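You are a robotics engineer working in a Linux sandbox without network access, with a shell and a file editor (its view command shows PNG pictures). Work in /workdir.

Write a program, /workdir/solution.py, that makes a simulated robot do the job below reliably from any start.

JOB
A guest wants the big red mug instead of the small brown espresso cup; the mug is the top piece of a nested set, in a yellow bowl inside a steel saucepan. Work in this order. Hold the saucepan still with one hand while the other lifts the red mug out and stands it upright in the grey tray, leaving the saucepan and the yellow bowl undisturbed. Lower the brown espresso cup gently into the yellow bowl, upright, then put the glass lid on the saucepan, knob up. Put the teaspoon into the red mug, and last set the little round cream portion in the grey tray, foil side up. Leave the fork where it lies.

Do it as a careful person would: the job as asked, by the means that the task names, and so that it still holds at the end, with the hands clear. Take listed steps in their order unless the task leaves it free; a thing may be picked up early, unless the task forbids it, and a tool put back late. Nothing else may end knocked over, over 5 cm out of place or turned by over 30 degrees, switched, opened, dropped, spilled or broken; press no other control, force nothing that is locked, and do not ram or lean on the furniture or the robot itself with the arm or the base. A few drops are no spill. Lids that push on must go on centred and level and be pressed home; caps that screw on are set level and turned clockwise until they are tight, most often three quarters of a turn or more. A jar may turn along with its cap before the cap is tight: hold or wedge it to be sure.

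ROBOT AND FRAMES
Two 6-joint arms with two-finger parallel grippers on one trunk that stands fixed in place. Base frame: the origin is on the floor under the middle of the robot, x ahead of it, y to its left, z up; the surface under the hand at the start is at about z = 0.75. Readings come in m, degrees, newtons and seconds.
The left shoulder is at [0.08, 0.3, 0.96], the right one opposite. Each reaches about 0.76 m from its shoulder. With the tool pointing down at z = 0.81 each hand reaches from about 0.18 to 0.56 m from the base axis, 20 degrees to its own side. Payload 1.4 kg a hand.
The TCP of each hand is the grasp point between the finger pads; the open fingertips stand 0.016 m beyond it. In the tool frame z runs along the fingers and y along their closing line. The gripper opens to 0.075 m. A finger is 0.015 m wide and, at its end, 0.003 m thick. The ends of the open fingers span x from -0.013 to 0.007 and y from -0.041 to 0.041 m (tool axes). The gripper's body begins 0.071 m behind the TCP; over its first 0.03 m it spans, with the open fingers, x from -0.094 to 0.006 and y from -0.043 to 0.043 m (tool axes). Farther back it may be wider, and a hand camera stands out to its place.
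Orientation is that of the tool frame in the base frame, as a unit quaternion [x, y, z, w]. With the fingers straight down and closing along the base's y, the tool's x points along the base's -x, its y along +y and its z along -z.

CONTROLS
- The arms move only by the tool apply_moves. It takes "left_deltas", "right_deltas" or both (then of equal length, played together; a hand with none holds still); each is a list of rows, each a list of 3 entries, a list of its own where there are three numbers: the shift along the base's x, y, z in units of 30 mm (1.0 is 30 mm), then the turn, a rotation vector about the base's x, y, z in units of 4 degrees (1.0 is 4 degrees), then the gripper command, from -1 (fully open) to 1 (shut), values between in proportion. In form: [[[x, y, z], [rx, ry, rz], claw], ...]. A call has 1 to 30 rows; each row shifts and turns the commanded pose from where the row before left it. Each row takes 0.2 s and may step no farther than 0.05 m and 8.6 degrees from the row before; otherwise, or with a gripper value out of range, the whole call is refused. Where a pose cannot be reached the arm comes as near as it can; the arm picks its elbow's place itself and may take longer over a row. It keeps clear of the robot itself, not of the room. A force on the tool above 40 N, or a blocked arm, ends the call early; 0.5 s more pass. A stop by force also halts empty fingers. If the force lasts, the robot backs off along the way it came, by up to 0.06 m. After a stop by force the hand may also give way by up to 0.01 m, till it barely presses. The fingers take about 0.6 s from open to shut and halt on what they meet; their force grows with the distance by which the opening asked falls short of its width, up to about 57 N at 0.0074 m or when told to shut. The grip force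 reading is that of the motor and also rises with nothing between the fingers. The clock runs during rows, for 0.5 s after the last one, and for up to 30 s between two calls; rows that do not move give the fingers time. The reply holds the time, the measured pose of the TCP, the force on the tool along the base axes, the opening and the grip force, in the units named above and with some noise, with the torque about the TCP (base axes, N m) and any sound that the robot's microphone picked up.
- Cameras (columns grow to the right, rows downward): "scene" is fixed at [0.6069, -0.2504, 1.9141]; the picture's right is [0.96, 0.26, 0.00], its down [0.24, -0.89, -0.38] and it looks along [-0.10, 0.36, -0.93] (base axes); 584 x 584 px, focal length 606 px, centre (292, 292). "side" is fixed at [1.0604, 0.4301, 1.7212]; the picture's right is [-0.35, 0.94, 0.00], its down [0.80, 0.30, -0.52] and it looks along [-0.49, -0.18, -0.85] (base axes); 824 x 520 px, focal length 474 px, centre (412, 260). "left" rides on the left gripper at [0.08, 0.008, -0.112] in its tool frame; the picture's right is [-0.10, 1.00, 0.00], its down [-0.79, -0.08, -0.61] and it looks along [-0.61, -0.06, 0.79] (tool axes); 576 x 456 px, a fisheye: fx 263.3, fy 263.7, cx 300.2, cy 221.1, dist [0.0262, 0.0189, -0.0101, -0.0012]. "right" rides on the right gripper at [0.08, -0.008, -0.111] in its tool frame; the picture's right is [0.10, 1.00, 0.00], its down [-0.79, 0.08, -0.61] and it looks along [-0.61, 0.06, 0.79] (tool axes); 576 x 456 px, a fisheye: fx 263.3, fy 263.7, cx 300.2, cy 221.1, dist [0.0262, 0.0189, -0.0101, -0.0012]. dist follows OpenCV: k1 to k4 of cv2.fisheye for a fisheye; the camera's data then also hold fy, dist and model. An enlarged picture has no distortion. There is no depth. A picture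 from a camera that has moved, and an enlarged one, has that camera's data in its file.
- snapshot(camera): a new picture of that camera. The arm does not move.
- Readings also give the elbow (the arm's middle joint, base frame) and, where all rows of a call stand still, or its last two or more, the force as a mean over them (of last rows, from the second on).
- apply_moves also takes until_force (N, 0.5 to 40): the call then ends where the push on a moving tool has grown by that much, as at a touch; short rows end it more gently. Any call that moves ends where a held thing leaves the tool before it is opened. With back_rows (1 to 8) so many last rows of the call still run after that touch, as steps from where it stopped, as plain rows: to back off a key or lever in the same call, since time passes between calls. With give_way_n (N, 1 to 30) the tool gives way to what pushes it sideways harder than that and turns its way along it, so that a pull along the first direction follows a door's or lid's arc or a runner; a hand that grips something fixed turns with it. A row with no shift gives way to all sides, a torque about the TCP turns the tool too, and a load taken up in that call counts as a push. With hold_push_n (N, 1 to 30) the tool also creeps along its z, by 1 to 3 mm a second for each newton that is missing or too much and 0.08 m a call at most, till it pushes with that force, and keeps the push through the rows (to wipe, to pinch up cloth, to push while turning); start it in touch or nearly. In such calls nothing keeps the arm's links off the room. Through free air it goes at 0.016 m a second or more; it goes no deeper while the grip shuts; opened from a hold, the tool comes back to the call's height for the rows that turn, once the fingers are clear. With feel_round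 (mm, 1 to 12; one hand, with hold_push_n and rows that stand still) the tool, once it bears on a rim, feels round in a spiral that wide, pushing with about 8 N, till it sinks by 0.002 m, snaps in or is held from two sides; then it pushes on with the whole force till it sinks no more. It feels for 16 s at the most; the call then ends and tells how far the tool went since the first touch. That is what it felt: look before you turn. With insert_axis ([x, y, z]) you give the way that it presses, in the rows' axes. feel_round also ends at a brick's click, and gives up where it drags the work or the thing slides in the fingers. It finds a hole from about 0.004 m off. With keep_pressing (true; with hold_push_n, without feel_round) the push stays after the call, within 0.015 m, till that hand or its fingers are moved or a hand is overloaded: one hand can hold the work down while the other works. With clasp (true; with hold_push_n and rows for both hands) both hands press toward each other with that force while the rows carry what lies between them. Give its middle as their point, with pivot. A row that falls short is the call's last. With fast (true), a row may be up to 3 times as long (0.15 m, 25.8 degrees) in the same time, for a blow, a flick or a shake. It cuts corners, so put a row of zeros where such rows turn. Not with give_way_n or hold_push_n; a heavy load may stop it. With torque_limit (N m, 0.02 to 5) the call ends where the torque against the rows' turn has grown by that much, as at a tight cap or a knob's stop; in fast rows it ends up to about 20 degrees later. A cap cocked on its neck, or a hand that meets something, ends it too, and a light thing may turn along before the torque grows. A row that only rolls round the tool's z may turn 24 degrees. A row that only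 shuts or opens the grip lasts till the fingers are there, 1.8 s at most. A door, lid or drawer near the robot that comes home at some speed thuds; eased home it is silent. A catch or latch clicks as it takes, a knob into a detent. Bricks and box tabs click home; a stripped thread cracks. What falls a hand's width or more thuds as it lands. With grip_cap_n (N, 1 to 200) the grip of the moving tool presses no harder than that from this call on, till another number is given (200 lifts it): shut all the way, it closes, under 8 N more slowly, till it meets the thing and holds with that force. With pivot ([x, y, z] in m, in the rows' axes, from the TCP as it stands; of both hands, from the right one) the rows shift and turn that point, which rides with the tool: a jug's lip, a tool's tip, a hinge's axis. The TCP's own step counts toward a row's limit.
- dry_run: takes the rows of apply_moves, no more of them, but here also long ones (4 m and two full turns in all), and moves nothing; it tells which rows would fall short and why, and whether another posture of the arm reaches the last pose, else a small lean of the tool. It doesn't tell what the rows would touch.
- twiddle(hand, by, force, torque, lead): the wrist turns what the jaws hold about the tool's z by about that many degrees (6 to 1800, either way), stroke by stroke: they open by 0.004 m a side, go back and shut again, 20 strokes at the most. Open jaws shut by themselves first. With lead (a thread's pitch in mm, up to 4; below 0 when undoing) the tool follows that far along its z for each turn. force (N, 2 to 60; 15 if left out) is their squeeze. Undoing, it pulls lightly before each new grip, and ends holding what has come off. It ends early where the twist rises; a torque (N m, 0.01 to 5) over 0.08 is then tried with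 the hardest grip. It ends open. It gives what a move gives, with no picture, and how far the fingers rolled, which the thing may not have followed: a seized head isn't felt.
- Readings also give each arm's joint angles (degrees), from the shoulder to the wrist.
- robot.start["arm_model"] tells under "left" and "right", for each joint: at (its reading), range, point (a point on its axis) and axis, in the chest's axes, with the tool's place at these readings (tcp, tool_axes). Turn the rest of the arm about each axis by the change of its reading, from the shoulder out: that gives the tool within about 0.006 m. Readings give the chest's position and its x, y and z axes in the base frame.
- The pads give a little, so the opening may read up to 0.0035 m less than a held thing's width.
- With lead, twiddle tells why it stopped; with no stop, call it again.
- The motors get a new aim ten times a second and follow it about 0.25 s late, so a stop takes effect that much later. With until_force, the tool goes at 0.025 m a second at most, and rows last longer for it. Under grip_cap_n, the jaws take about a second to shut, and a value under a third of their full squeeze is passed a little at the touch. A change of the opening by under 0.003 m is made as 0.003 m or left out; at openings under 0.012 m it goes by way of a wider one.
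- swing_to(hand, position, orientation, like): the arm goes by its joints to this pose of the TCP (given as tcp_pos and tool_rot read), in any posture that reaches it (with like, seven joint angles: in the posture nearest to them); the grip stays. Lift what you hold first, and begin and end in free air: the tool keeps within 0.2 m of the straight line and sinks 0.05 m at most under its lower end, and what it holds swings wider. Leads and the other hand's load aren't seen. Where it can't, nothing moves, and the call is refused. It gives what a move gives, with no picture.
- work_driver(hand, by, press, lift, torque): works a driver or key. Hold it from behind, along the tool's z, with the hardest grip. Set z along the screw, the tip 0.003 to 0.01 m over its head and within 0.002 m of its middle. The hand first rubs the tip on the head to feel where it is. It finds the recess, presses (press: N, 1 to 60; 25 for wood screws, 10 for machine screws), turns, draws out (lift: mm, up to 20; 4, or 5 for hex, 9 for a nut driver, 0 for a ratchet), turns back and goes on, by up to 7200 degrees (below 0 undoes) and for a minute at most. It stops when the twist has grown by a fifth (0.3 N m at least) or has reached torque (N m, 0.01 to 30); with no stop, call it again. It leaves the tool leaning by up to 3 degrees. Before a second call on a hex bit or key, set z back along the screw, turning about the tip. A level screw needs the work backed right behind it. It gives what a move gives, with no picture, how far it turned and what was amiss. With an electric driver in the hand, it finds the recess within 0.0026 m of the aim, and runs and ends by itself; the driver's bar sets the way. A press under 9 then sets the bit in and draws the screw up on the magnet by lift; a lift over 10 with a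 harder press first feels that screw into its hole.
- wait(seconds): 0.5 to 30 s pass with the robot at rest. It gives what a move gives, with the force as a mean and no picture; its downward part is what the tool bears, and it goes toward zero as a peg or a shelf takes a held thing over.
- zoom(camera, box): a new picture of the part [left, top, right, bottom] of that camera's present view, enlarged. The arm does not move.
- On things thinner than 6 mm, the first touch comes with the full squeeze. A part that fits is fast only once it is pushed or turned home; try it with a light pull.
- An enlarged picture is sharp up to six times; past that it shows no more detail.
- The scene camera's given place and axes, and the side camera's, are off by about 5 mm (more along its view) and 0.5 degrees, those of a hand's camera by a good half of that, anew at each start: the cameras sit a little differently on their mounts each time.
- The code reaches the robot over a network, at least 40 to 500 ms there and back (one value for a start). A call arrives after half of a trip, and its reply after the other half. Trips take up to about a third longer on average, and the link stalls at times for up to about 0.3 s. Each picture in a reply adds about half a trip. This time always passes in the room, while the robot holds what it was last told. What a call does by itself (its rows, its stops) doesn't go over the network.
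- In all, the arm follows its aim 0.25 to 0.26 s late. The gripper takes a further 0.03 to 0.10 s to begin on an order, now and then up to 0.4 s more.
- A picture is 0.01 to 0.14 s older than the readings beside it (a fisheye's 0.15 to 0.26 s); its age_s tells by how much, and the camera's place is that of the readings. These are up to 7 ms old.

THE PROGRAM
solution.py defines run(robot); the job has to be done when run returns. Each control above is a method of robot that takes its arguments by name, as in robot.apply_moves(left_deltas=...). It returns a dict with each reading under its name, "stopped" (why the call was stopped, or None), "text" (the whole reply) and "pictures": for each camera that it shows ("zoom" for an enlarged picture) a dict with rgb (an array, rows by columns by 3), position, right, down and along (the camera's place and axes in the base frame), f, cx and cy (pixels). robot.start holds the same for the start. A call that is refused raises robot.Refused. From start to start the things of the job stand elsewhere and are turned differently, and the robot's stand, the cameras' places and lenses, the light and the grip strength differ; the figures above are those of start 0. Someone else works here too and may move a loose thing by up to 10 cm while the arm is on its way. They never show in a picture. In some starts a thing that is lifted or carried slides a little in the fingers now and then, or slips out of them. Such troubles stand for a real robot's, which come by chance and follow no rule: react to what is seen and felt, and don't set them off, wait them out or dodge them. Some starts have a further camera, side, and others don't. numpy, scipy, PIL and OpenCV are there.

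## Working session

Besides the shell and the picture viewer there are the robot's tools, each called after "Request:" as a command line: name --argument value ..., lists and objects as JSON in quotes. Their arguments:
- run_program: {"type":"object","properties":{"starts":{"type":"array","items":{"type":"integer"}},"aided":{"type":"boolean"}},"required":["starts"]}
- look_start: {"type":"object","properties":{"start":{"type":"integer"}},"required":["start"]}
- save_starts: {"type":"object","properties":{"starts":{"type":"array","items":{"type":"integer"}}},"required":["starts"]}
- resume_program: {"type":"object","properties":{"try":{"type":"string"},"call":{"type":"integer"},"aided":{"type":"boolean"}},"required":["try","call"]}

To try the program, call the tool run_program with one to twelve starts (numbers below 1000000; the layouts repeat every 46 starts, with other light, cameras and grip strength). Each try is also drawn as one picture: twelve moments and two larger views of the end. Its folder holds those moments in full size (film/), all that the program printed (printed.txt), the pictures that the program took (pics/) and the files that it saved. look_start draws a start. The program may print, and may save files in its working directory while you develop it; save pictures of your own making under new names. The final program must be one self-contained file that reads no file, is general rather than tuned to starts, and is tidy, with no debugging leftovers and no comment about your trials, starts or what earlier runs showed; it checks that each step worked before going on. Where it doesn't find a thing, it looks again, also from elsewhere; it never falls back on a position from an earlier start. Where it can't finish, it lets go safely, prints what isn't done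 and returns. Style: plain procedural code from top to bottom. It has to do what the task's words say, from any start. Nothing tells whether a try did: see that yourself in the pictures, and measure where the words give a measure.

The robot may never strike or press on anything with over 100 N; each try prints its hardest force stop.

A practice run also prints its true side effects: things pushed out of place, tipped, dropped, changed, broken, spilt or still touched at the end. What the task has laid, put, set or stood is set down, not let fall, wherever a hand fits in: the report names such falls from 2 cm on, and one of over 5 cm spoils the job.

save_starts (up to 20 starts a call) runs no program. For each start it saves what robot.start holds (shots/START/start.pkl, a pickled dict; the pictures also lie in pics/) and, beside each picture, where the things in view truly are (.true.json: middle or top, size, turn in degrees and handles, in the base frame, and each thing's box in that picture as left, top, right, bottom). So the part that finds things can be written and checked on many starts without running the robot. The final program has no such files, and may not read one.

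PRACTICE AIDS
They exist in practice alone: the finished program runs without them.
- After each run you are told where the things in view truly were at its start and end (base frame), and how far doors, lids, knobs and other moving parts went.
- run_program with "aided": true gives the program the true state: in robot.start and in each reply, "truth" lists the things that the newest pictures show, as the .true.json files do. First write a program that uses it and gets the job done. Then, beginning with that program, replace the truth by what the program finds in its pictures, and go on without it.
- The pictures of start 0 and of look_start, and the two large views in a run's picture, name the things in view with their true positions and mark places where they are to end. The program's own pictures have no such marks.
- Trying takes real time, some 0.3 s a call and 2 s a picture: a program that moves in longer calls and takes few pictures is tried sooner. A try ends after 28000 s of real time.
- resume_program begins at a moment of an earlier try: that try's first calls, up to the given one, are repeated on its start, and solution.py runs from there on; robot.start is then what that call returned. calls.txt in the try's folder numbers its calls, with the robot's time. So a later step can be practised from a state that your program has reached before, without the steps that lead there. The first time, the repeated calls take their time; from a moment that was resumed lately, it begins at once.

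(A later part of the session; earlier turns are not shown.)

```bash
cd /workdir; cat dev/p4_plan.py dev/p5_grips.py
```

```text
# ---------------------------------------------------------------- planning
# Each thing's frame has its origin under its axis and its x along its handle.
# For keeping clear, a thing is a few upright walls: from, to, radius of the ring, half thickness, height.

TRAY_CORNERS = [(.098, .108), (-.098, .108), (-.098, -.108), (.098, -.108)]
WALLS = {
    'pan': [((0, 0), (0, 0), .086, .004, .093), ((.09, 0), (.245, 0), 0, .012, .097)],
    'mug': [((0, 0), (0, 0), .037, .003, .095), ((.045, 0), (.07, 0), 0, .008, .085)],
    'cup': [((0, 0), (0, 0), .029, .002, .06), ((.035, 0), (.052, 0), 0, .005, .055)],
    'lid': [((0, 0), (0, 0), 0, .021, .058), ((0, 0), (0, 0), 0, .09, .012), ((0, 0), (0, 0), 0, .05, .026)],
    'cream': [((0, 0), (0, 0), 0, .021, .019)],
    'spoon': [((-.06, 0), (.055, 0), 0, .012, .009)],
    'leaning spoon': [((0, 0), (0, 0), 0, .05, .12)],    # its handle may stick out of the mug on any side
    'tray': [(TRAY_CORNERS[k - 1], TRAY_CORNERS[k], 0, .005, .028) for k in range(4)],
}

OUTLINE = {
    'mug': np.r_[ring(.039, 0, 8), [(.078, 0, .035), (.06, 0, .02)]],
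    'cup': np.r_[ring(.024, 0, 8), ring(.031, .035, 8), [(.057, 0, .035)]],
    'lid': ring(.09, 0, 16),
    'cream': ring(.02, 0, 8),
    'spoon': np.array([(.064, 0, .007), (.04, .013, .005), (.04, -.013, .005), (0, 0, .005)]),
}


JAWS = {'pan': .05, 'mug': .03, 'cup': OPEN, 'lid': OPEN, 'spoon': .03, 'cream': .06}    # opening before the grip
RELEASE = {**JAWS, 'cream': .05}    # opening after it
DESCENT = {'mug': (.075, .04), 'cup': (.125, .08, .035), 'lid': (.06, .035), 'spoon': (.125, .08, .04),
           'cream': (.08, .04)}    # heights over the goal at which to look


def hand_balls(width):
    """Centres (tool frame) and radii of balls that fill the hand, the fingertips first."""
    y = width / 2
    finger = [(-.003, y + .002, .011, .004), (-.002, y + .005, -.012, .006), (-.024, y + .005, -.012, .006),
              (-.002, y + .012, -.04, .01), (-.05, y + .012, -.04, .01),
              (-.004, y + .018, -.064, .013), (-.082, y + .018, -.064, .013),
              (-.017, .021, -.09, .026), (-.07, .021, -.09, .026)]
    rest = [(-.044, 0, -.135, .035), (-.044, 0, -.18, .042), (.04, 0, -.115, .01), (.08, 0, -.112, .018)]
    balls = np.array([(x, side * y, z, r) for x, y, z, r in finger for side in (1, -1)] + rest)
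    return balls[:, :3], balls[:, 3]


def room(points, radii, skip=()):
    """Least distance of each set of balls from the platform and the things (skip names things or single walls)."""
    x, y, z = np.moveaxis(points, -1, 0)
    apart = [(np.maximum(x - .175, np.abs(y) - .425), z - .89)]
    for name, T in THING.items():
        for k, (a, b, radius, thick, height) in enumerate(WALLS.get(name, [])):
            if name in skip or (name, k) in skip:
                continue
            a, b = apply(T, np.array([(*a, height), (*b, height)]))
            dx, dy = b[:2] - a[:2]
            along = np.clip(((x - a[0]) * dx + (y - a[1]) * dy) / (dx * dx + dy * dy + 1e-12), 0, 1)
            across = np.abs(np.hypot(x - a[0] - along * dx, y - a[1] - along * dy) - radius) - thick
            apart.append((across, z - max(a[2], b[2])))
    distance = np.min([np.where((across > 0) & (above > 0), np.hypot(across, above), np.maximum(across, above))
                       for across, above in apart], 0)
    return (distance - radii).min(-1)


def arm_room(hand, points, radii):
    """Least distance of each set of balls from the other arm, which is parked unless it holds something."""
    other = 'left' if hand == 'right' else 'right'
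    if not HAND[other]['holds']:
        return 9.
    centres, sizes = hand_balls(opening(other))
    arm = arm_points(other, inverse(other, tool(other))[0])
    centres = np.r_[apply(tool(other), centres), arm[1:], [arm[1:3].mean(0)]]
    return ((length(points[..., None, :] - centres) - np.r_[sizes, [.07] * 4]).min(-1) - radii).min(-1)


def hand_room(hand, tools, width, skip=(), from_arm=.05):
    """Least distance of hand and forearm from the things, the table and, less from_arm, the other arm."""
    centres, radii = hand_balls(width)
    arm = arm_points(hand, inverse(hand, tools)[0])
    points = np.concatenate([apply(tools, centres), arm[..., 2:3, :], arm[..., 1:3, :].mean(-2, keepdims=True)], -2)
    radii = np.r_[radii, .04, .04]
    least = np.minimum(room(points, radii, skip), (points[..., 6:, 2] - radii[6:]).min(-1) - TABLE)
    return np.minimum(least, arm_room(hand, points, radii) - from_arm)


def merit(hand, tools, width, skip=(), lift=.05):
    """Up to 1 for tool poses with a straight wrist, far from obstacles and joint limits; -9 for useless ones."""
    q, spare = inverse(hand, as_read(hand, tools))
    spare = np.minimum(spare, inverse(hand, as_read(hand, shift(z=lift) @ tools))[1])
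    usable = spare > 0
    space = np.zeros(spare.shape)
    space[usable] = hand_room(hand, tools[usable], width, skip)
    value = np.minimum(np.tanh(np.abs(space) / .015), np.tanh(np.abs(spare) / .15)) - 30 * np.maximum(0, .05 - spare)
    for away in (gap(T, tools) for T in BLOCKED):
        value -= .4 * np.exp(-(length(away[..., :3]) / .06) ** 2 - (length(away[..., 3:]) / .2) ** 2)
    return np.where(usable & (space > 0), value - .3 * q[..., 4] ** 2 - .06 * q[..., 5] ** 2, -9.)


def pick_merit(hand, name, grips, width):
    skip = (name, int(name == 'pan')) if width else name
    return merit(hand, THING[name] @ grips, width, [skip], .035)


def place_merit(hand, name, tools):
    return merit(hand, tools, RELEASE[name], [name], DESCENT[name][0])


def shortlist(hand, name, goals, goal_cost, where_it_lies=True):
    """The grips that suit the pick best, each with its cost up to the best goal that it allows."""
    grips, grip_cost = GRIPS[name]
    good = np.argsort(grip_cost - pick_merit(hand, name, grips, JAWS[name]))[:min(150, 100000 // len(goals))]
    if not where_it_lies:
        good = np.random.default_rng(0).permutation(np.flatnonzero(grip_cost < 1))[:40]
    places = place_merit(hand, name, goals[:, None] @ grips[good]) - goal_cost[:, None]
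    return grips[good], grip_cost[good] - places.max(0)


def choose(name, goals, goal_cost, hands=SIDE):
    """The merit of the best way to bring a thing to one of its goals, the hand for it, its grips and their costs."""
    options = []
    for hand in hands:
        grips, cost = shortlist(hand, name, goals, goal_cost)
        options.append(((pick_merit(hand, name, grips, JAWS[name]) - cost).max(), hand, grips, cost))
    dbg('choose', name, [(o[1], round(o[0], 2)) for o in options])  # DBG
    return max(options, key=lambda option: option[0])


def crossing(hand, start, end, upright, early):
    """Path between two raised poses, with the arm's swing early (1), even (0) or late (-1) and a held thing upright."""
    q0, q1 = np.clip(inverse(hand, as_read(hand, np.array([start, end])))[0], LOWEST, HIGHEST)
    sweep = length(gap(start, end)[:3]) + .1 * abs(q1[0] - q0[0])
    part = eased(sweep, .8 * np.abs(q1 - q0).max(), (.02 if upright is not None else .03) / (1 + .3 * abs(early)))
    q = q0 + np.outer(part, q1 - q0)
    q[:, 0] += early * part * (1 - part) * (q1[0] - q0[0])
    path = corrected(hand, forward(hand, q))
    path[:, 2, 3] = start[2, 3] + part * (end[2, 3] - start[2, 3])
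    if upright is not None:
        thing = path @ np.linalg.inv(upright)
        path = nudge(path, gap(thing, levelled(thing)) * np.minimum(12 * part * (1 - part), 1)[:, None])
    return path


def clearance(hand, tools):
    """Least distance of the arm and of what it holds from everything else."""
    name = HAND[hand]['holds']
    space = np.minimum(hand_room(hand, tools, opening(hand), [name], .02), tools[..., 2, 3] - TABLE - .03)
    if name:
        points = apply(tools @ np.linalg.inv(HAND[hand]['grip']), OUTLINE[name])
        space = np.minimum(space, arm_room(hand, points, 0))
        space = np.min([space, room(points, 0, [name]), points[..., 2].min(-1) - TABLE], 0)
    return space


def lookout(hand, hover, name):
    """The pose nearest to hover from which the hand's camera sees a thing well."""
    dip, back, up, swing = combos(np.radians(np.arange(0, 41, 10)), np.arange(0, .16, .03), [0, .03], [-9, -6, 0, 6, 9])
    x, y = (hover[:2, 3] - arm_base(hand)[:2]) / length(hover[:2, 3] - arm_base(hand)[:2])
    poses = swung(hand, swing) @ nudge(hover, np.c_[-back * x, -back * y, up, -dip * y, dip * x, 0 * up])
    value = 6 * in_sight(hand, poses, name) - 2 * np.abs(dip - .35) - 3 * (back + up) - np.abs(swing) / 30
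    value += np.minimum(50 * clearance(hand, poses), 2) + np.minimum(20 * inverse(hand, as_read(hand, poses))[1], 1)
    return poses[value.argmax()]


def within_reach(hand, T):
    """The pose drawn in toward the arm as far as is needed to reach it with ease."""
    inward = (arm_base(hand) - T[:3, 3]) * [1, 1, 0]
    poses = shift(*np.outer(inward / length(inward), np.arange(0, .08, .005))) @ T
    return poses[np.minimum(inverse(hand, as_read(hand, poses))[1], .04).argmax()]


def travel(hand, target, within=.004, margin=.045):
    """Go up as far as it helps, across and down to a pose."""
    h = HAND[hand]
    start, upright = tool(hand), h['grip'] if h['holds'] != 'spoon' else None
    routes = []
    for height, early in zip(*combos(np.arange(min(start[2, 3], target[2, 3], 1.07), 1.08, .015), [0, 1, -1])):
        high = [within_reach(hand, shift(z=height - T[2, 3]) @ T) if height > T[2, 3] else T for T in (start, target)]
        across = crossing(hand, *high, upright, early)
        fine = np.concatenate([across, nudge(across[:-1], gap(across[:-1], across[1:]) / 2), high[:1]])
        space = clearance(hand, fine).min()
        routes.append((min(space, margin) - .05 * height, high, across))
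        if space > margin:
            break
    _, high, across = max(routes, key=lambda route: route[0])
    dbg('travel', hand, 'height %.3f %.3f space %.3f' % (high[0][2, 3], high[1][2, 3], _ + .05 * max(high[0][2, 3], high[1][2, 3])), len(routes))  # DBG
    up = line(start, high[0], .02)[:None if high[0][2, 3] > start[2, 3] else 0]
    drive(hand, np.concatenate([up, across]))
    if high[1][2, 3] > target[2, 3]:
        drive(hand, line(high[1], target, .02))
    settle(hand, target, within)


def park(hand):
    """Swing the arm out to its side, clear of the fixed cameras' view. What it holds stays over the table."""
    base, now = arm_base(hand), tool(hand)
    place = shift(*(base + [.03, .36 * SIDE[hand], .02])) @ pointing(85 * SIDE[hand], 30)
    if HAND[hand]['holds']:
        swing = 30 * SIDE[hand] - np.degrees(inverse(hand, now)[0][0])
        places = swung(hand, swing) @ shift(z=np.arange(0, .15, .01)) @ now
        place = places[np.minimum(clearance(hand, places), .03).argmax()]
    if length(gap(tool(hand), place)[:3]) > .05:
        travel(hand, place, within=.03)


def backed(T, back, up):
    """A tool pose drawn back along the fingers and raised."""
    return shift(z=up) @ T @ shift(z=-back)


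# ---------------------------------------------------------------- grips and goals
# A grip is a tool pose in the thing's frame, a goal a pose of the thing. Each comes with a cost.

CUP_OUT = .075


def pan_grips():
    """Across the handle's end, leaning back and aside to leave room for the other arm."""
    along, pitch, aside = combos([.225, .21, .195], np.arange(-10, 41, 5), [-24, -12, 0, 12, 24])
    grips = shift(along, 0, .087) @ spin('x', aside) @ pointing(180, pitch)
    return grips, (40 - pitch) / 100 + (.225 - along) * 5 + (aside / 45) ** 2


def mug_grips():
    """Pinches of the wall, away from the handle."""
    around, side, pitch = combos(np.arange(40, 321, 10), [90, -90], np.arange(30, 73, 3))
    grips = spin('z', around) @ shift(.037, 0, .084) @ pointing(side, pitch)
    return grips, ((pitch - 25) / 45) ** 2 + .2 * (np.abs(around - 180) > 120)


def cup_grips():
    """Across the body, with the handle clear of the jaws."""
    askew, flip, pitch = combos(np.arange(-50, 51, 10), [0, 180], np.arange(5, 51, 5))
    return shift(z=.046) @ pointing(askew + flip, pitch), np.abs(pitch - 20) / 100 + (askew / 90) ** 2


def lid_grips():
    """Across the knob; for a lid that is too far for that, with the fingertips only."""
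    towards, pitch, short = combos(np.arange(0, 360, 5), np.arange(30, 71, 2), [0, .006, .012, .018, .021])
    grips = shift(z=.052 + short / 4.5) @ pointing(towards, pitch) @ shift(.003, 0, -short)
    return grips, np.abs(pitch - 40) / 200 + 25 * short + .25 * (short > 0) + (short > .02)


def over_table(tips, height, width=0.):
    """Tool poses with the fingertips' middle over the given places and their lowest corner at a height."""
    return shift(z=height + np.abs(tips[:, 2, :2]) @ [.01, width / 2]) @ tips @ shift(.003, 0, -.016)


def spoon_grips():
    """Where the handle arches clear of the table, rather with the bowl on the camera's side.

    Next to an obstacle, other places on the handle will do, and so will leaning aside.
    """
    towards, pitch, along, aside = combos([0, 180], np.arange(-45, 46, 5), [-.021, -.036, -.005, .011], [0, -12, 12, -24, 24])
    grips = over_table(shift(along) @ spin('x', aside) @ pointing(towards, pitch), 0., JAWS['spoon'])
    makeshift = 10 * np.abs(along + .021) + np.abs(aside) / 60
    return grips, np.abs(pitch) / 100 + .5 * (towards == 0) + makeshift + (makeshift > 0)


def cream_grips():
    towards, pitch = combos(np.arange(0, 360, 10), np.arange(-50, 51, 5))
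    return over_table(pointing(towards, pitch), .006), np.abs(pitch - 10) / 100


GRIPS = dict(pan=pan_grips(), mug=mug_grips(), cup=cup_grips(), lid=lid_grips(), spoon=spoon_grips(), cream=cream_grips())


def free_spots(name, spots, margin):
    space = room(apply(spots, OUTLINE[name]), 0, [name])
    free = space >= min(margin, space.max())
    return spots[free], np.exp(-space[free] / .015)


def table_spots(name):
    x, y, yaw = combos(np.arange(.32, .6, .05), np.arange(-.3, .51, .08), np.arange(0, 360, 20))
    spots = shift(x, y, TABLE) @ spin('z', yaw)
    for vessel, radius in (('tray', .16), ('pan', .1)):
        if vessel in THING:
            spots = spots[apart(spots, THING[vessel]) > radius]
    return free_spots(name, spots, .04)


def tray_spots(name, inset):
    x, y, yaw = combos(np.linspace(-1, 1, 5), np.linspace(-1, 1, 5), np.arange(0, 360, 15))
    return free_spots(name, THING['tray'] @ shift(x * (.098 - inset), y * (.108 - inset), .003) @ spin('z', yaw), .012)


def goals_of(name):
    yaws = spin('z', np.arange(0, 360, 10))
    if name == 'mug':    # rather within easy reach of the hand that will bring the spoon
        spots, cost = tray_spots('mug', .065)
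        nearer = arm_base('left' if THING.get('spoon', THING['tray'])[1, 3] > 0 else 'right')
        return spots, cost + 5 * np.maximum(0, length(spots[:, :2, 3] - nearer[:2]) - .55)
    if name == 'cup':    # at the bowl's lowest place, with the handle on the low side, so that the bowl does not roll
        lean = bowl_lean()
        spots = shift(*CUP_OUT * lean) @ THING['pan'] @ yaws @ shift(z=NESTED['cup'])
        return spots, (length(lean) - spots[:, :3, 0] @ lean) ** 2 * 6
    if name == 'lid':
        return THING['pan'] @ yaws @ shift(z=NESTED['lid']), np.zeros(len(yaws))
    if name == 'cream':    # rather not in the mug's shade
        spots, cost = tray_spots('cream', .04)
        return spots, cost + 5 * np.maximum(0, .11 - apart(spots, THING['mug']))
    towards, lean, roll, short = combos(np.arange(0, 360, 15), [0, 10, 20], np.arange(0, 360, 30), [0, .006, .012])
    axis = THING['mug'] @ shift(z=.052) @ spin('z', towards) @ spin('y', 90 + lean)
    return axis @ shift(-.018 - short) @ spin('x', roll) @ shift(z=-.005), (20 - lean) / 200 + 15 * short


def stops(name, goals):
    """Places on the table where a thing can be set down to be taken again, with a grip that suits its goals."""
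    spots, cost = table_spots(name)
    onward = []
    for hand in SIDE:
        grips, grip_cost = shortlist(hand, name, *goals, False)
        onward.append((merit(hand, spots[:, None] @ grips, JAWS[name], [name]) - grip_cost).max(1))
    return spots, cost - np.max(onward, 0) + apart(spots, THING[name])
```

```bash
cd /workdir; cat dev/p3b_find.py
```

```text
# ---------------------------------------------------------------- looking with a hand's camera

BULK = {
    'mug': rings((.04, 0), (.04, .095)), 'cup': rings((.024, 0), (.032, .03), (.032, .06)),
    'lid': rings((.081, 0), (.091, .012), (.06, .024)), 'cream': rings((.015, 0), (.021, .019)),
    'pan': rings((.085, 0), (.089, .092)),
    'spoon': mirrored([(-.065, .008, .002), (.065, .014, .008)]),
}
HAS_YAW = ('pan', 'spoon', 'tray')


def hide_hand(view, T, width):
    """Mark what the fingers and the gripper's body cover."""
    for side in (1, -1):
        finger = [(.004, 0, .016), (.004, .003, .016), (-.008, 0, .014), (-.09, 0, -.066), (.004, 0, -.07),
                  (.004, .026, -.05), (.004, .028, -.07)]
        hide(view, T, (np.array(finger) + [0, width / 2, 0]) * [1, side, 1])
    hide(view, T, np.c_[tuple(combos([-.09, .008], [-.06, .06], [-.062, -.1]))])
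    hide(view, T, np.c_[tuple(combos([-.07, -.012], [-.035, .035], [-.1, -.2]))])


def hide_held(view, hand, T):
    """Mark what the thing in a hand at the pose T covers."""
    name = HAND[hand]['holds']
    if name == 'lid':    # only its band: the glass is clear
        solids = apply(spin('z', np.arange(0, 360, 20)), mirrored([(.075, .014, 0), (.09, .016, .012), (.077, .014, .015)]))
    else:
        solids = [points for points, *_ in SHAPES[name]] if name == 'spoon' else [BULK[name]] if name else []
    for points in solids:
        hide(view, T @ np.linalg.inv(HAND[hand]['grip']), points)


def hand_view(hand, picture, but=None):
    """A hand camera's picture, placed by the corrected tool pose, with the hand and what it holds masked."""
    view, h = as_view(picture), HAND[hand]
    view['T'] = tool(hand) @ h['mount'] @ np.linalg.inv(motor_pose(hand)) @ view['T']
    if view['dist'] is not None:
        view['seen'] = cv2.circle(0 * view['seen'], tuple(int(c) for c in view['centre']), 282, 1, -1)
    hide_hand(view, tool(hand), opening(hand))
    if h['holds'] != but:
        hide_held(view, hand, tool(hand))
    return view


def carried(hand):
    return tool(hand) @ np.linalg.inv(HAND[hand]['grip'])


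def gauge_mount(hand, picture):
    """Find how the camera really sits, from the outline of the open fingers."""
    found, quality = fit(as_view(picture), 'fingers', motor_pose(hand), .003, .003, .3, .3)
    dbg('mount', hand, np.round(gap(motor_pose(hand), found)[:3] * 1e3, 1), quality)  # DBG
    if quality > HAND[hand]['gauged']:
        HAND[hand].update(mount=np.linalg.inv(found) @ motor_pose(hand), gauged=quality)


def glance(camera):
    return call('snapshot', camera=camera)['pictures'][camera]


def locate(hand, picture, name, doubt, height_known=False):
    """Correct the hand's pose, which may be off by doubt (m), from a thing that it sees. Returns the correction."""
    height, lean = (.0002, .3) if height_known else (.75 * doubt, 200 * doubt + .4)
    view = hand_view(hand, picture)
    if name == 'tray' and HAND[hand]['holds'] != 'mug':
        hide(view, THING['mug'], BULK['mug'])
    found, quality = fit(view, name, THING[name], doubt, height, lean, (250 * doubt + 1) * (name in HAS_YAW))
    before = tool(hand)
    dbg_look(hand, name, picture, THING[name], found, quality, doubt)  # DBG
    if quality < (.5 if doubt > .01 else .3):
        raise Trouble('the %s hand does not see the %s where it was' % (hand, name))
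    if quality < .5:    # partly covered from so near
        return 0.
    really = THING[name] @ np.linalg.inv(found) @ before
    if length(gap(reading(hand), really)[:3]) > .055 or length(gap(reading(hand), really)[3:]) > .25:
        raise Trouble('the %s is not where it was' % name)
    HAND[hand]['offset'] = really[:3, 3] - reading(hand)[:3, 3]
    HAND[hand]['twist'] = np.linalg.inv(shift(*HAND[hand]['offset']) @ reading(hand)) @ really
    return length(gap(THING[name], found)[:3])


def in_sight(hand, tools, name):
    """The share of a thing's outline that the hand's camera sees past the fingers and their load at these poses."""
    start = ROBOT.start
    view = as_view(start['pictures'][hand])
    first = pose_of(start[hand + '_tcp_pos'], start[hand + '_tool_rot'])
    view['seen'] = cv2.circle(0 * view['seen'], tuple(int(c) for c in view['centre']), 260, 1, -1)
    view['seen'][:20] = 0
    hide_hand(view, first, opening(hand))
    hide_held(view, hand, first)
    points = apply(first @ np.linalg.inv(tools) @ THING[name], SHAPES[name][0][0])
    return sample(view['seen'], project(view, points.reshape(-1, *points.shape[-2:]))).mean(-1)


def check_hold(hand, picture):
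    """Find how the held thing sits in the fingers: as before, or else after a slide."""
    name, guess = HAND[hand]['holds'], carried(hand)
    view, best = hand_view(hand, picture, name), .5
    for doubt in (.0035, .01):
        found, quality = fit(view, name, guess, doubt, doubt, 1000 * doubt, 1000 * doubt * (name in HAS_YAW))
        dbg_look(hand, name, picture, guess, found, quality, -doubt)  # DBG
        if quality > best:
            HAND[hand]['grip'] = np.linalg.inv(found) @ tool(hand)
        if quality > (.7 if name in ('mug', 'cup') else .5):
            return
        best = max(quality + .05, .6)


# ---------------------------------------------------------------- finding things

TOPS = {'pan': .09, 'mug': .095, 'tray': .028, 'lid': .012, 'cup': .06, 'cream': .019, 'spoon': .005}
SPAN = {'pan': .55, 'tray': .4}    # width of an enlarged view, for the larger things
NESTED = {'mug': .028, 'cup': .017, 'lid': .087}    # height over the table when in or on the pan
LEANS = {'mug': 9, 'cup': 4, 'lid': 2}    # degrees by which it may lean there
TURNS = {'tray': [0, 90], 'pan': np.arange(0, 360, 10)}    # a first guess may have the right place but be turned
EMPTY = {}    # how the mug looks before the spoon goes in
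RISE = {}    # how much higher each fixed camera is than given
HANDLES = {'mug': ([.048, .056, .064, .07, .073], [.078, .077, .074, .067, .055], .007),    # radii, heights, half width
           'cup': ([.038, .044, .05, .053, .054], [.049, .048, .045, .04, .033], .003)}


def fixed_cameras():
    return [camera for camera in ('scene', 'side') if camera in ROBOT.start['pictures']]


def fixed_view(camera, picture):
    """A fixed camera's picture with the arms masked."""
    view = as_view(picture)
    view['T'][2, 3] += RISE.get(camera, 0.)
    for hand in SIDE:
        hide_hand(view, tool(hand), opening(hand))
        joints = arm_points(hand, inverse(hand, tool(hand))[0])
        for k in range(3):
            hide(view, np.eye(4), (joints[k:k + 2, None] + ring(.045, 0, 8)).reshape(-1, 3))
    return view


def zoom_on(camera, centre, size):
    """An enlarged view of a fixed camera, size (m) wide."""
    whole = as_view(ROBOT.start['pictures'][camera])
    half = whole['focal'][0] * size / 2 / length(centre - whole['T'][:3, 3])
    corner = np.clip(project(whole, centre) - half, 0, np.array(whole['rgb'].shape[1::-1]) - 2 * half)
    box = [int(edge) for edge in np.r_[corner, corner + 2 * half]]
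    return fixed_view(camera, call('zoom', camera=camera, box=box)['pictures']['zoom'])


def on_level(view, T, z, top):
    """The pose slid along the line of sight to its top (m above its origin) until its origin is at the height z."""
    ray = apply(T, np.array([[0, 0, top]]))[0] - view['T'][:3, 3]
    return shift(*ray * (z - T[2, 3]) / ray[2]) @ T


def from_above(hand, doubt):
    """Correct the hand's place from where the scene camera sees what it holds."""
    name, guess = HAND[hand]['holds'], carried(hand)
    view = zoom_on('scene', guess[:3, 3], .3)
    found, quality = fit(view, name, guess, doubt, .01, 1.5, 0)
    found = on_level(view, found, guess[2, 3], TOPS[name])
    dbg_look(hand, name, None, guess, found, quality, doubt)  # DBG
    if quality > .5:
        HAND[hand]['offset'] += gap(guess, found)[:3]
    return quality > .5


def over_pan(T):
    return 'pan' in THING and apart(T, THING['pan']) < .075


def in_pan(name):
    return name in THING and over_pan(THING[name])


def in_tray(T, inset=0.):
    return (np.abs((np.linalg.inv(THING['tray']) @ T)[:2, 3]) < np.array([.098, .108]) - inset).all()


def level(name, T):
    """The height of a thing's underside when it stands at this place."""
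    if name in NESTED and over_pan(T):
        return TABLE + NESTED[name]
    return TABLE + .003 * (name != 'tray' and 'tray' in THING and in_tray(T))


def plan_view(view, z, step):
    """The picture laid flat on the level z, as a camera high above would see it."""
    x, y = np.meshgrid(np.arange(.1, 1., step), np.arange(.8, -.6, -step))
    pixels = project(view, np.stack([x, y, 0 * x + z], -1))
    rows, columns = np.nonzero(sample(view['seen'], pixels))
    used = np.s_[rows.min():rows.max() + 1, columns.min():columns.max() + 1]
    return dict(rgb=sample(view['rgb'], pixels[used]), seen=sample(view['seen'], pixels[used]), x=x[used], y=y[used],
                T=shift(1e-5, 0, 100) @ spin('x', 180), focal=np.full(2, 100 / step), centre=np.zeros(2), dist=None)


def spot(view, name, step):
    """The poses at which most of a thing's outline lies on edges of a picture, the likeliest first."""
    for other in set(BULK) & set(THING) - {name, 'pan' if name == 'mug' else ''}:
        if name not in ('pan', 'tray'):
            hide(view, THING[other], BULK[other])
    plan = plan_view(view, TABLE + TOPS[name], step)
    (height, width), border = plan['x'].shape, int(.27 / step)
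    tones = {tone for _, tone, _, _ in SHAPES[name]}
    maps = edge_maps(plan, *combos(list(tones), range(16)))
    maps = {key: np.pad(clear * plan['seen'], border) for key, clear in maps.items()}
    best, yaws = np.zeros((2, height, width), np.float32)
    for yaw in np.arange(0, 360, 3) if name in HAS_YAW else [0]:
        points, normals, tones = trace(plan, name, spin('z', yaw), 60)
        pixels = np.round(project(plan, apply(spin('z', yaw), points))).astype(int) + border
        score = sum(maps[tone, k][v:v + height, u:u + width] for (u, v), tone, k in zip(pixels, tones, compass(normals)))
        yaws[score > best] = yaw
        best = np.maximum(best, score)
    poses = []
    for _ in range(3):
        k = np.unravel_index(best.argmax(), best.shape)
        poses.append(shift(plan['x'][k], plan['y'][k], TABLE) @ spin('z', yaws[k]))
        dbg_spot(best[k] / 60)  # DBG
        best[np.hypot(plan['x'] - plan['x'][k], plan['y'] - plan['y'][k]) < .04] = 0
    return [on_level(view, T, level(name, T), TOPS[name]) for T in poses]


def handle_yaw(view, name, T):
    """The turn at which a strip that leaves the wall differs most from what lies beside it."""
    radii, heights, half = HANDLES[name]
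    k, across = combos(range(5), [-half - .014, -half / 3, 0, half / 3, half + .014])
    yaws = np.arange(0, 360, 3)
    pixels = project(view, apply(T @ spin('z', yaws), np.c_[np.take(radii, k), across, np.take(heights, k)]))
    colours = np.log(sample(view['rgb'], pixels) + 20).reshape(len(yaws), 5, 5, 3)
    steps = colours[:, :, 1:4].mean(2, keepdims=True) - colours[:, :, ::4]
    return yaws[contrast(steps, SHAPES[name][0][1]).mean((1, 2)).argmax()]


def examine(camera, name, guess):
    """A thing's pose from a close look at the place where it should be, or None if it isn't there."""
    if camera in SIDE:
        view = hand_view(camera, glance(camera))
    else:
        view = zoom_on(camera, guess[:3, 3] + [0, 0, TOPS[name]], SPAN.get(name, .26))
    nested = name in NESTED and over_pan(guess)
    for other in set(BULK) & set(THING):
        if TOPS[other] > TOPS[name] and not nested:
            hide(view, THING[other], BULK[other])
    if name == 'pan' and in_pan('lid'):
        hide(view, THING['lid'], BULK['lid'] * [1.1, 1.1, 1])
    height, lean = .004 if camera in RISE else .015, LEANS[name] if nested else 3 if camera in SIDE else .5
    starts, across = levelled(guess) @ spin('z', TURNS.get(name, [0])), .008
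    if nested and name == 'mug':    # it may lie any way in the bowl
        starts, across = leaning(THING['pan'] @ shift(z=NESTED['mug']), .047, [22, 45, 68]), .011
    found, quality = best_fit(view, name, starts, across, height, lean, 4 * (name in HAS_YAW))
    dbg_look(camera.upper(), name, None, guess, on_level(view, found, level(name, found), TOPS[name]), quality, .008)  # DBG
    if quality < (.5 if name in ('pan', 'mug', 'lid') else .65) + .22 * (camera in SIDE):
        return None
    if name == 'pan' and camera not in (*RISE, *SIDE):    # its size in the picture tells how far off the camera is
        RISE[camera] = TABLE - found[2, 3]
        return examine(camera, name, shift(z=RISE[camera]) @ found)
    found = on_level(view, found if nested else levelled(found), level(name, found), TOPS[name])
    if name in HANDLES:
        found = found @ spin('z', handle_yaw(view, name, found))
    return found


def guesses(name):
    """Which camera to use and where to look: where the thing was, then all over, and last from the hands."""
    for camera in fixed_cameras():
        if name in THING:
            yield camera, THING[name]
        if name != 'spoon':    # too thin for the whole picture
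            for guess in spot(fixed_view(camera, glance(camera)), name, .002):
                yield camera, guess
        for x, y in zip(*combos([.33, .66], [.45, .12, -.25])):
            for guess in spot(zoom_on(camera, np.array([x, y, TABLE]), .5), name, .001)[:2]:
                yield camera, guess
    for hand in [hand for hand in SIDE if not HAND[hand]['holds']]:
        for swing, out, pitch in ((15, .27, 0), (15, .42, 20), (-30, .42, 20), (-30, .27, 0)):
            place = shift(*arm_base(hand) + [out, 0, 0]) @ pointing(0, pitch)
            travel(hand, swung(hand, swing * SIDE[hand]) @ place, within=.03)
            for guess in spot(hand_view(hand, glance(hand)), name, .0015):
                yield hand, guess
        park(hand)


def find(name):
    for camera, guess in guesses(name):
        found = examine(camera, name, guess)
        if found is not None:
            THING[name] = found
            if camera in SIDE:
                park(camera)
            return
    raise Trouble('the %s is nowhere to be seen' % name)


def bowl_lean():
    """The level part of the bowl's axis: on its narrow foot the bowl leans against the pan's wall."""
    foot = THING['pan'] @ shift(z=.005)
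    for camera in fixed_cameras():
        found, quality = fit(zoom_on(camera, foot[:3, 3] + [0, 0, .06], .26), 'bowl', foot, .001, .001, 10, 0)
        dbg_look(camera, 'bowl', None, foot, found, quality, .014)  # DBG
        if quality > .3:
            return found[:3, 2] * [1, 1, 0]
    raise Trouble('the bowl is not to be seen in the pan')


def mug_mouth():
    """What the scene camera sees within the mug's rim, a millimetre to the pixel."""
    rim = THING['mug'][:3, 3] + [0, 0, TOPS['mug']]
    view = zoom_on('scene', rim, .26)
    x, y = np.meshgrid(*2 * [np.arange(-.033, .0335, .001)])
    colours = sample(cv2.GaussianBlur(view['rgb'], (0, 0), 1.5), project(view, rim + np.stack([x, y, 0 * x], -1)))
    return np.log(colours + 20) * (np.hypot(x, y) < .033)[..., None]


def hidden(name):
    """Whether an arm or the lid keeps the scene camera from seeing a thing where it was."""
    if name not in THING:
        return False
    view = fixed_view('scene', ROBOT.start['pictures']['scene'])
    top = project(view, apply(THING[name], SHAPES[name][0][0]))
    covered = name == 'cup' and in_pan('cup') and in_pan('lid')
    return covered or sample(view['seen'], top[None]).mean() < .6


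def spoon_in_mug():
    """Whether the spoon was let go on end, and a good part of the mug's mouth looks different since."""
    if not {'spoon', 'mug'} <= set(THING) or tilt(THING['spoon']) < 40:
        return False
    changed = (length(mug_mouth() - EMPTY['mouth']) > .15).mean()
    dbg('mouth', '%.2f' % changed)  # DBG
    return changed > .11
```

```bash
cd /workdir; cat dev/p1_base.py dev/p2_move.py
```

```text
"""Swap the red mug for the espresso cup in the nested set, then serve spoon and cream.

The fixed cameras find the things; each hand's own camera then guides the last centimetres.
Poses are 4 x 4 matrices in the base frame, lengths are in metres.
"""
import cv2
import numpy as np
from scipy.spatial.transform import Rotation

TABLE = 0.75
OPEN = 0.075
SIDE = {'left': 1, 'right': -1}

NOW = {}       # the newest readings
HAND = {}      # what is known of each hand: its aim, its errors, what it holds
THING = {}     # pose of each thing that has been found
ROBOT = None


class Trouble(Exception):
    """A step went wrong and has to be begun again."""


# ---------------------------------------------------------------- geometry

def shift(x=0., y=0., z=0.):
    x, y, z = np.broadcast_arrays(x, y, z)
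    T = np.tile(np.eye(4), x.shape + (1, 1))
    T[..., :3, 3] = np.stack([x, y, z], -1)
    return T


def turn(vector):
    vector = np.asarray(vector, float)
    T = np.tile(np.eye(4), vector.shape[:-1] + (1, 1))
    T[..., :3, :3] = Rotation.from_rotvec(vector.reshape(-1, 3)).as_matrix().reshape(vector.shape + (3,))
    return T


def pose_of(position, quaternion):
    return shift(*position) @ turn(Rotation.from_quat(quaternion).as_rotvec())


def spin(axis, degrees):
    return turn(np.multiply.outer(np.radians(degrees), np.eye(3)['xyz'.index(axis)]))


def nudge(T, by):
    """T shifted by the first three numbers and turned about its own origin by the last three."""
    by = np.asarray(by, float)
    moved = turn(by[..., 3:]) @ T
    moved[..., :3, 3] = T[..., :3, 3] + by[..., :3]
    return moved


def gap(A, B):
    """The six numbers that nudge A to B."""
    R = B[..., :3, :3] @ np.swapaxes(A[..., :3, :3], -1, -2)
    vector = Rotation.from_matrix(R.reshape(-1, 3, 3)).as_rotvec().reshape(R.shape[:-1])
    return np.concatenate([B[..., :3, 3] - A[..., :3, 3], vector], -1)


def apply(T, points):
    return points @ np.swapaxes(T[..., :3, :3], -1, -2) + T[..., None, :3, 3]


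def length(v):
    return np.linalg.norm(v, axis=-1)


def apart(A, B):
    """The distance between two poses as seen from above."""
    return length(A[..., :2, 3] - B[..., :2, 3])


def tilt(T):
    return np.degrees(np.arccos(np.clip(T[..., 2, 2], -1, 1)))


def levelled(T):
    axis = np.cross(T[..., :3, 2], [0, 0, 1])
    axis = axis * (np.radians(tilt(T)) / (length(axis) + 1e-12))[..., None]
    return nudge(T, np.concatenate([0 * axis, axis], -1))


def combos(*values):
    return [v.ravel() for v in np.meshgrid(*values, indexing='ij')]


def ring(radius, z, count=72):
    a = np.arange(count) * 2 * np.pi / count
    return np.c_[radius * np.cos(a), radius * np.sin(a), np.full(count, z)]


def pointing(towards, pitch):
    """Tool axes with the fingers swung from straight down by pitch toward a compass direction."""
    return spin('z', towards) @ spin('y', 180 - np.asarray(pitch, float))


# ---------------------------------------------------------------- arm model
# Joints: bearing, shoulder, elbow, wrist pitch, wrist yaw, roll.

SHOULDER_OUT, UPPER_ARM, FOREARM, WRIST = .02, .264, .2522, .074
WRIST_TO_TCP = np.array([.044, 0, .1664])
TCP_TO_CAMERA = np.array([.08, 0, -.112])
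LOWEST = np.radians([-140, -88, 6, -74.2, -88, -118])
HIGHEST = np.radians([140, 118, 161, 101.8, 88, 118])


def arm_base(hand):
    return np.array([.06, .3 * SIDE[hand], .96])


def swung(hand, degrees):
    """A turn about the arm's first joint."""
    return shift(*arm_base(hand)) @ spin('z', degrees) @ shift(*-arm_base(hand))


def arm_points(hand, q):
    """Shoulder, elbow, wrist joint and wrist centre."""
    lean = np.cumsum(q[..., 1:4], -1)
    links = np.array([UPPER_ARM, FOREARM, WRIST])
    zero = 0 * lean[..., :1]
    out = SHOULDER_OUT + np.cumsum(np.concatenate([zero, links * np.sin(lean)], -1), -1)
    up = np.cumsum(np.concatenate([zero, links * np.cos(lean)], -1), -1)
    return arm_base(hand) + np.stack([out * np.cos(q[..., :1]), out * np.sin(q[..., :1]), up], -1)


def forward(hand, q):
    d = np.degrees(q)
    T = spin('z', d[..., 0]) @ spin('y', d[..., 1:4].sum(-1)) @ spin('x', d[..., 4]) @ spin('z', d[..., 5])
    T[..., :3, 3] = arm_points(hand, q)[..., 3, :] + T[..., :3, :3] @ WRIST_TO_TCP
    return T


def inverse(hand, T):
    """Joint angles for tool poses, and how far (radians) they are from the nearest limit.

    The stretched arm is a limit too, and so is the hand's camera meeting the upper arm.
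    """
    R = T[..., :3, :3]
    centre = T[..., :3, 3] - R @ WRIST_TO_TCP - arm_base(hand)
    bearing = np.arctan2(centre[..., 1], centre[..., 0])
    c, s = np.cos(bearing)[..., None], np.sin(bearing)[..., None]
    ahead, across = c * R[..., 0, :] + s * R[..., 1, :], c * R[..., 1, :] - s * R[..., 0, :]
    lean = np.arctan2(ahead[..., 2], R[..., 2, 2]) % (2 * np.pi)
    out = length(centre[..., :2]) - SHOULDER_OUT - WRIST * np.sin(lean)
    up = centre[..., 2] - WRIST * np.cos(lean)
    cosine = (out ** 2 + up ** 2 - UPPER_ARM ** 2 - FOREARM ** 2) / (2 * UPPER_ARM * FOREARM)
    elbow = np.arccos(np.clip(cosine, -1, np.cos(LOWEST[2])))
    shoulder = np.arctan2(out, up) - np.arctan2(FOREARM * np.sin(elbow), UPPER_ARM + FOREARM * np.cos(elbow))
    q = np.stack([bearing, shoulder, elbow, lean - shoulder - elbow, -np.arcsin(np.clip(across[..., 2], -1, 1)),
                  np.arctan2(across[..., 0], across[..., 1])], -1)
    spare = np.minimum(q - LOWEST, HIGHEST - q)
    spare[..., 2] = np.minimum(HIGHEST[2] - elbow, 1.2 * (np.cos(LOWEST[2]) - cosine))
    top, bend = np.moveaxis(arm_points(hand, q)[..., :2, :], -2, 0)
    camera = T[..., :3, 3] + R @ TCP_TO_CAMERA - top
    share = np.clip((camera * (bend - top)).sum(-1, keepdims=True) / UPPER_ARM ** 2, 0, 1)
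    return q, np.minimum(spare.min(-1), 4 * (length(camera - share * (bend - top)) - .07))


# ---------------------------------------------------------------- moving
# The joints are soft and stick, so the aim leads each joint by its friction and by the sag of the load.

SOFTNESS = np.array([0, 1 / 80, 1 / 65, 1 / 15, 0, 0])    # radians per N m
PLAY = .17    # degrees by which the first joint trails its motor
BLOCKED = []    # poses that a hand was sent to and did not get to


def call(control, **arguments):
    reply = getattr(ROBOT, control)(**arguments)
    NOW.update(reply)
    dbg_call(control, arguments, reply)  # DBG
    return reply


def motor_pose(hand):
    return pose_of(NOW[hand + '_tcp_pos'], NOW[hand + '_tool_rot'])


def reading(hand):
    return swung(hand, -PLAY * HAND[hand]['way'][0]) @ motor_pose(hand)


def corrected(hand, T):
    """A tool pose as read, corrected by what the hand's camera has shown."""
    return shift(*HAND[hand]['offset']) @ T @ HAND[hand]['twist']


def tool(hand):
    return corrected(hand, reading(hand))


def as_read(hand, T):
    return shift(*-HAND[hand]['offset']) @ T @ HAND[hand]['twist'].T


def opening(hand):
    return NOW[hand + '_gripper_width']


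def wake(hand):
    HAND[hand] = dict(aim=motor_pose(hand), bias=np.zeros(6), way=np.zeros(6), claw=-1., load=0.,
                      offset=np.zeros(3), twist=np.eye(4), mount=np.eye(4), gauged=.5, holds=None, grip=None)


def sag(hand, q, load):
    """How far each joint gives under a load (N) at the tool."""
    out = length(arm_points(hand, q)[..., :2] - arm_base(hand)[:2])
    lever = np.zeros_like(q)
    lever[..., 1:4] = length(forward(hand, q)[..., None, :2, 3] - arm_base(hand)[:2]) - out[..., :3]
    return SOFTNESS * lever * np.asarray(load)[..., None]


def lead(hand, q, way, load):
    """How far each joint's aim must lie beyond the angle that it is to reach."""
    reach = length(forward(hand, q)[..., :2, 3] - arm_base(hand)[:2])
    friction = np.radians([.17 + PLAY, .2, .25, .17, .25, .22]) + np.multiply.outer(reach, np.radians([0, .8, 0, 0, 0, 0]))
    return friction * way - sag(hand, q, load)


def drive(hand, path, free=True, load=None, **options):
    """Play a path, one pose a row. In free air the error that is left goes into the next aim."""
    h = HAND[hand]
    wanted = as_read(hand, path)
    q = np.clip(inverse(hand, wanted)[0], LOWEST, HIGHEST)
    last = inverse(hand, reading(hand))[0]
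    ways = []
    for k in range(len(q)):
        ahead = q[min(k + 1, len(q) - 1)] - last
        moving = np.abs(ahead) > 8e-4
        h['way'] = np.where(moving, np.sign(ahead), h['way'])
        last = np.where(moving, q[k], last)
        ways.append(h['way'])
    loads = np.linspace(h['load'], h['load'] if load is None else load, len(q) + 1)[1:]
    h['load'] = loads[-1]
    biased = np.clip(inverse(hand, nudge(wanted, h['bias']))[0], LOWEST, HIGHEST)
    rows = []
    for aim in forward(hand, np.clip(biased + lead(hand, q, np.array(ways), loads), LOWEST, HIGHEST)):
        step = gap(h['aim'], aim)
        parts = int(max(length(step[:3]) / .048, length(step[3:]) / .145)) + 1
        rows += [[(step[:3] / parts / .03).tolist(), (np.degrees(step[3:]) / parts / 4).tolist(), h['claw']]] * parts
        h['aim'] = aim
    for first in range(0, len(rows), 30):
        reply = call('apply_moves', **{hand + '_deltas': rows[first:first + 30]}, **options)
        if reply['stopped'] or any('out of reach' in key for key in reply):
            h.update(aim=motor_pose(hand), bias=np.zeros(6))
            if reply['stopped']:
                h['way'] = np.zeros(6)
                raise Trouble(reply['stopped'])
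            h['aim'] = forward(hand, inverse(hand, reading(hand))[0] + lead(hand, q[-1], h['way'], h['load']))
            return
    miss = gap(reading(hand), forward(hand, q[-1]))
    dbg_drive(hand, len(rows), miss, free)  # DBG
    if free:
        h['bias'] = np.clip(h['bias'] + miss, [-.03] * 3 + [-.08] * 3, [.03] * 3 + [.08] * 3)


def eased(distance, angle, step):
    """Fractions of a move, row by row, that begin and end slowly."""
    rows = int(np.ceil(1.4 * max(distance / step, angle / (4 * step)))) + 1
    return .5 - .5 * np.cos(np.pi * np.arange(1, rows + 1) / rows)


def line(start, end, step):
    whole = gap(start, end)
    return nudge(start, np.outer(eased(length(whole[:3]), length(whole[3:]), step), whole))


def settle(hand, target, within):
    """Make up what is left of a move. If that doesn't help, the hand is touching something and stops pushing."""
    bias, miss = HAND[hand]['bias'], gap(tool(hand), target)
    for _ in range(3):
        if length(miss[:3]) < within and length(miss[3:]) < 15 * within:
            return
        drive(hand, line(tool(hand), target, .006))
        before, miss = miss[:3], gap(tool(hand), target)
        if length(miss[:3]) > .005 and miss[:3] @ before > .7 * before @ before:
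            break
    if length(miss[:3]) > within:
        HAND[hand]['bias'] = bias
    if length(miss[:3]) > max(.012, within):
        BLOCKED.append(target)
        raise Trouble('the %s hand does not get where it is sent' % hand)


def glide(hand, target, step=.012, within=.002):
    """Go straight to a pose through free air."""
    drive(hand, line(tool(hand), target, step))
    settle(hand, target, within)


def set_jaws(hand, width, force=200):
    h = HAND[hand]
    h['claw'] = float(np.clip(1 - 2 * width / OPEN, -1, 1))
    if call('apply_moves', **{hand + '_deltas': [[[0, 0, 0], [0, 0, 0], h['claw']]]}, grip_cap_n=force)['stopped']:
        h.update(aim=motor_pose(hand), bias=np.zeros(6), way=np.zeros(6))
    dbg('jaws', hand, width, opening(hand), NOW[hand + '_grasp_force'])  # DBG
```

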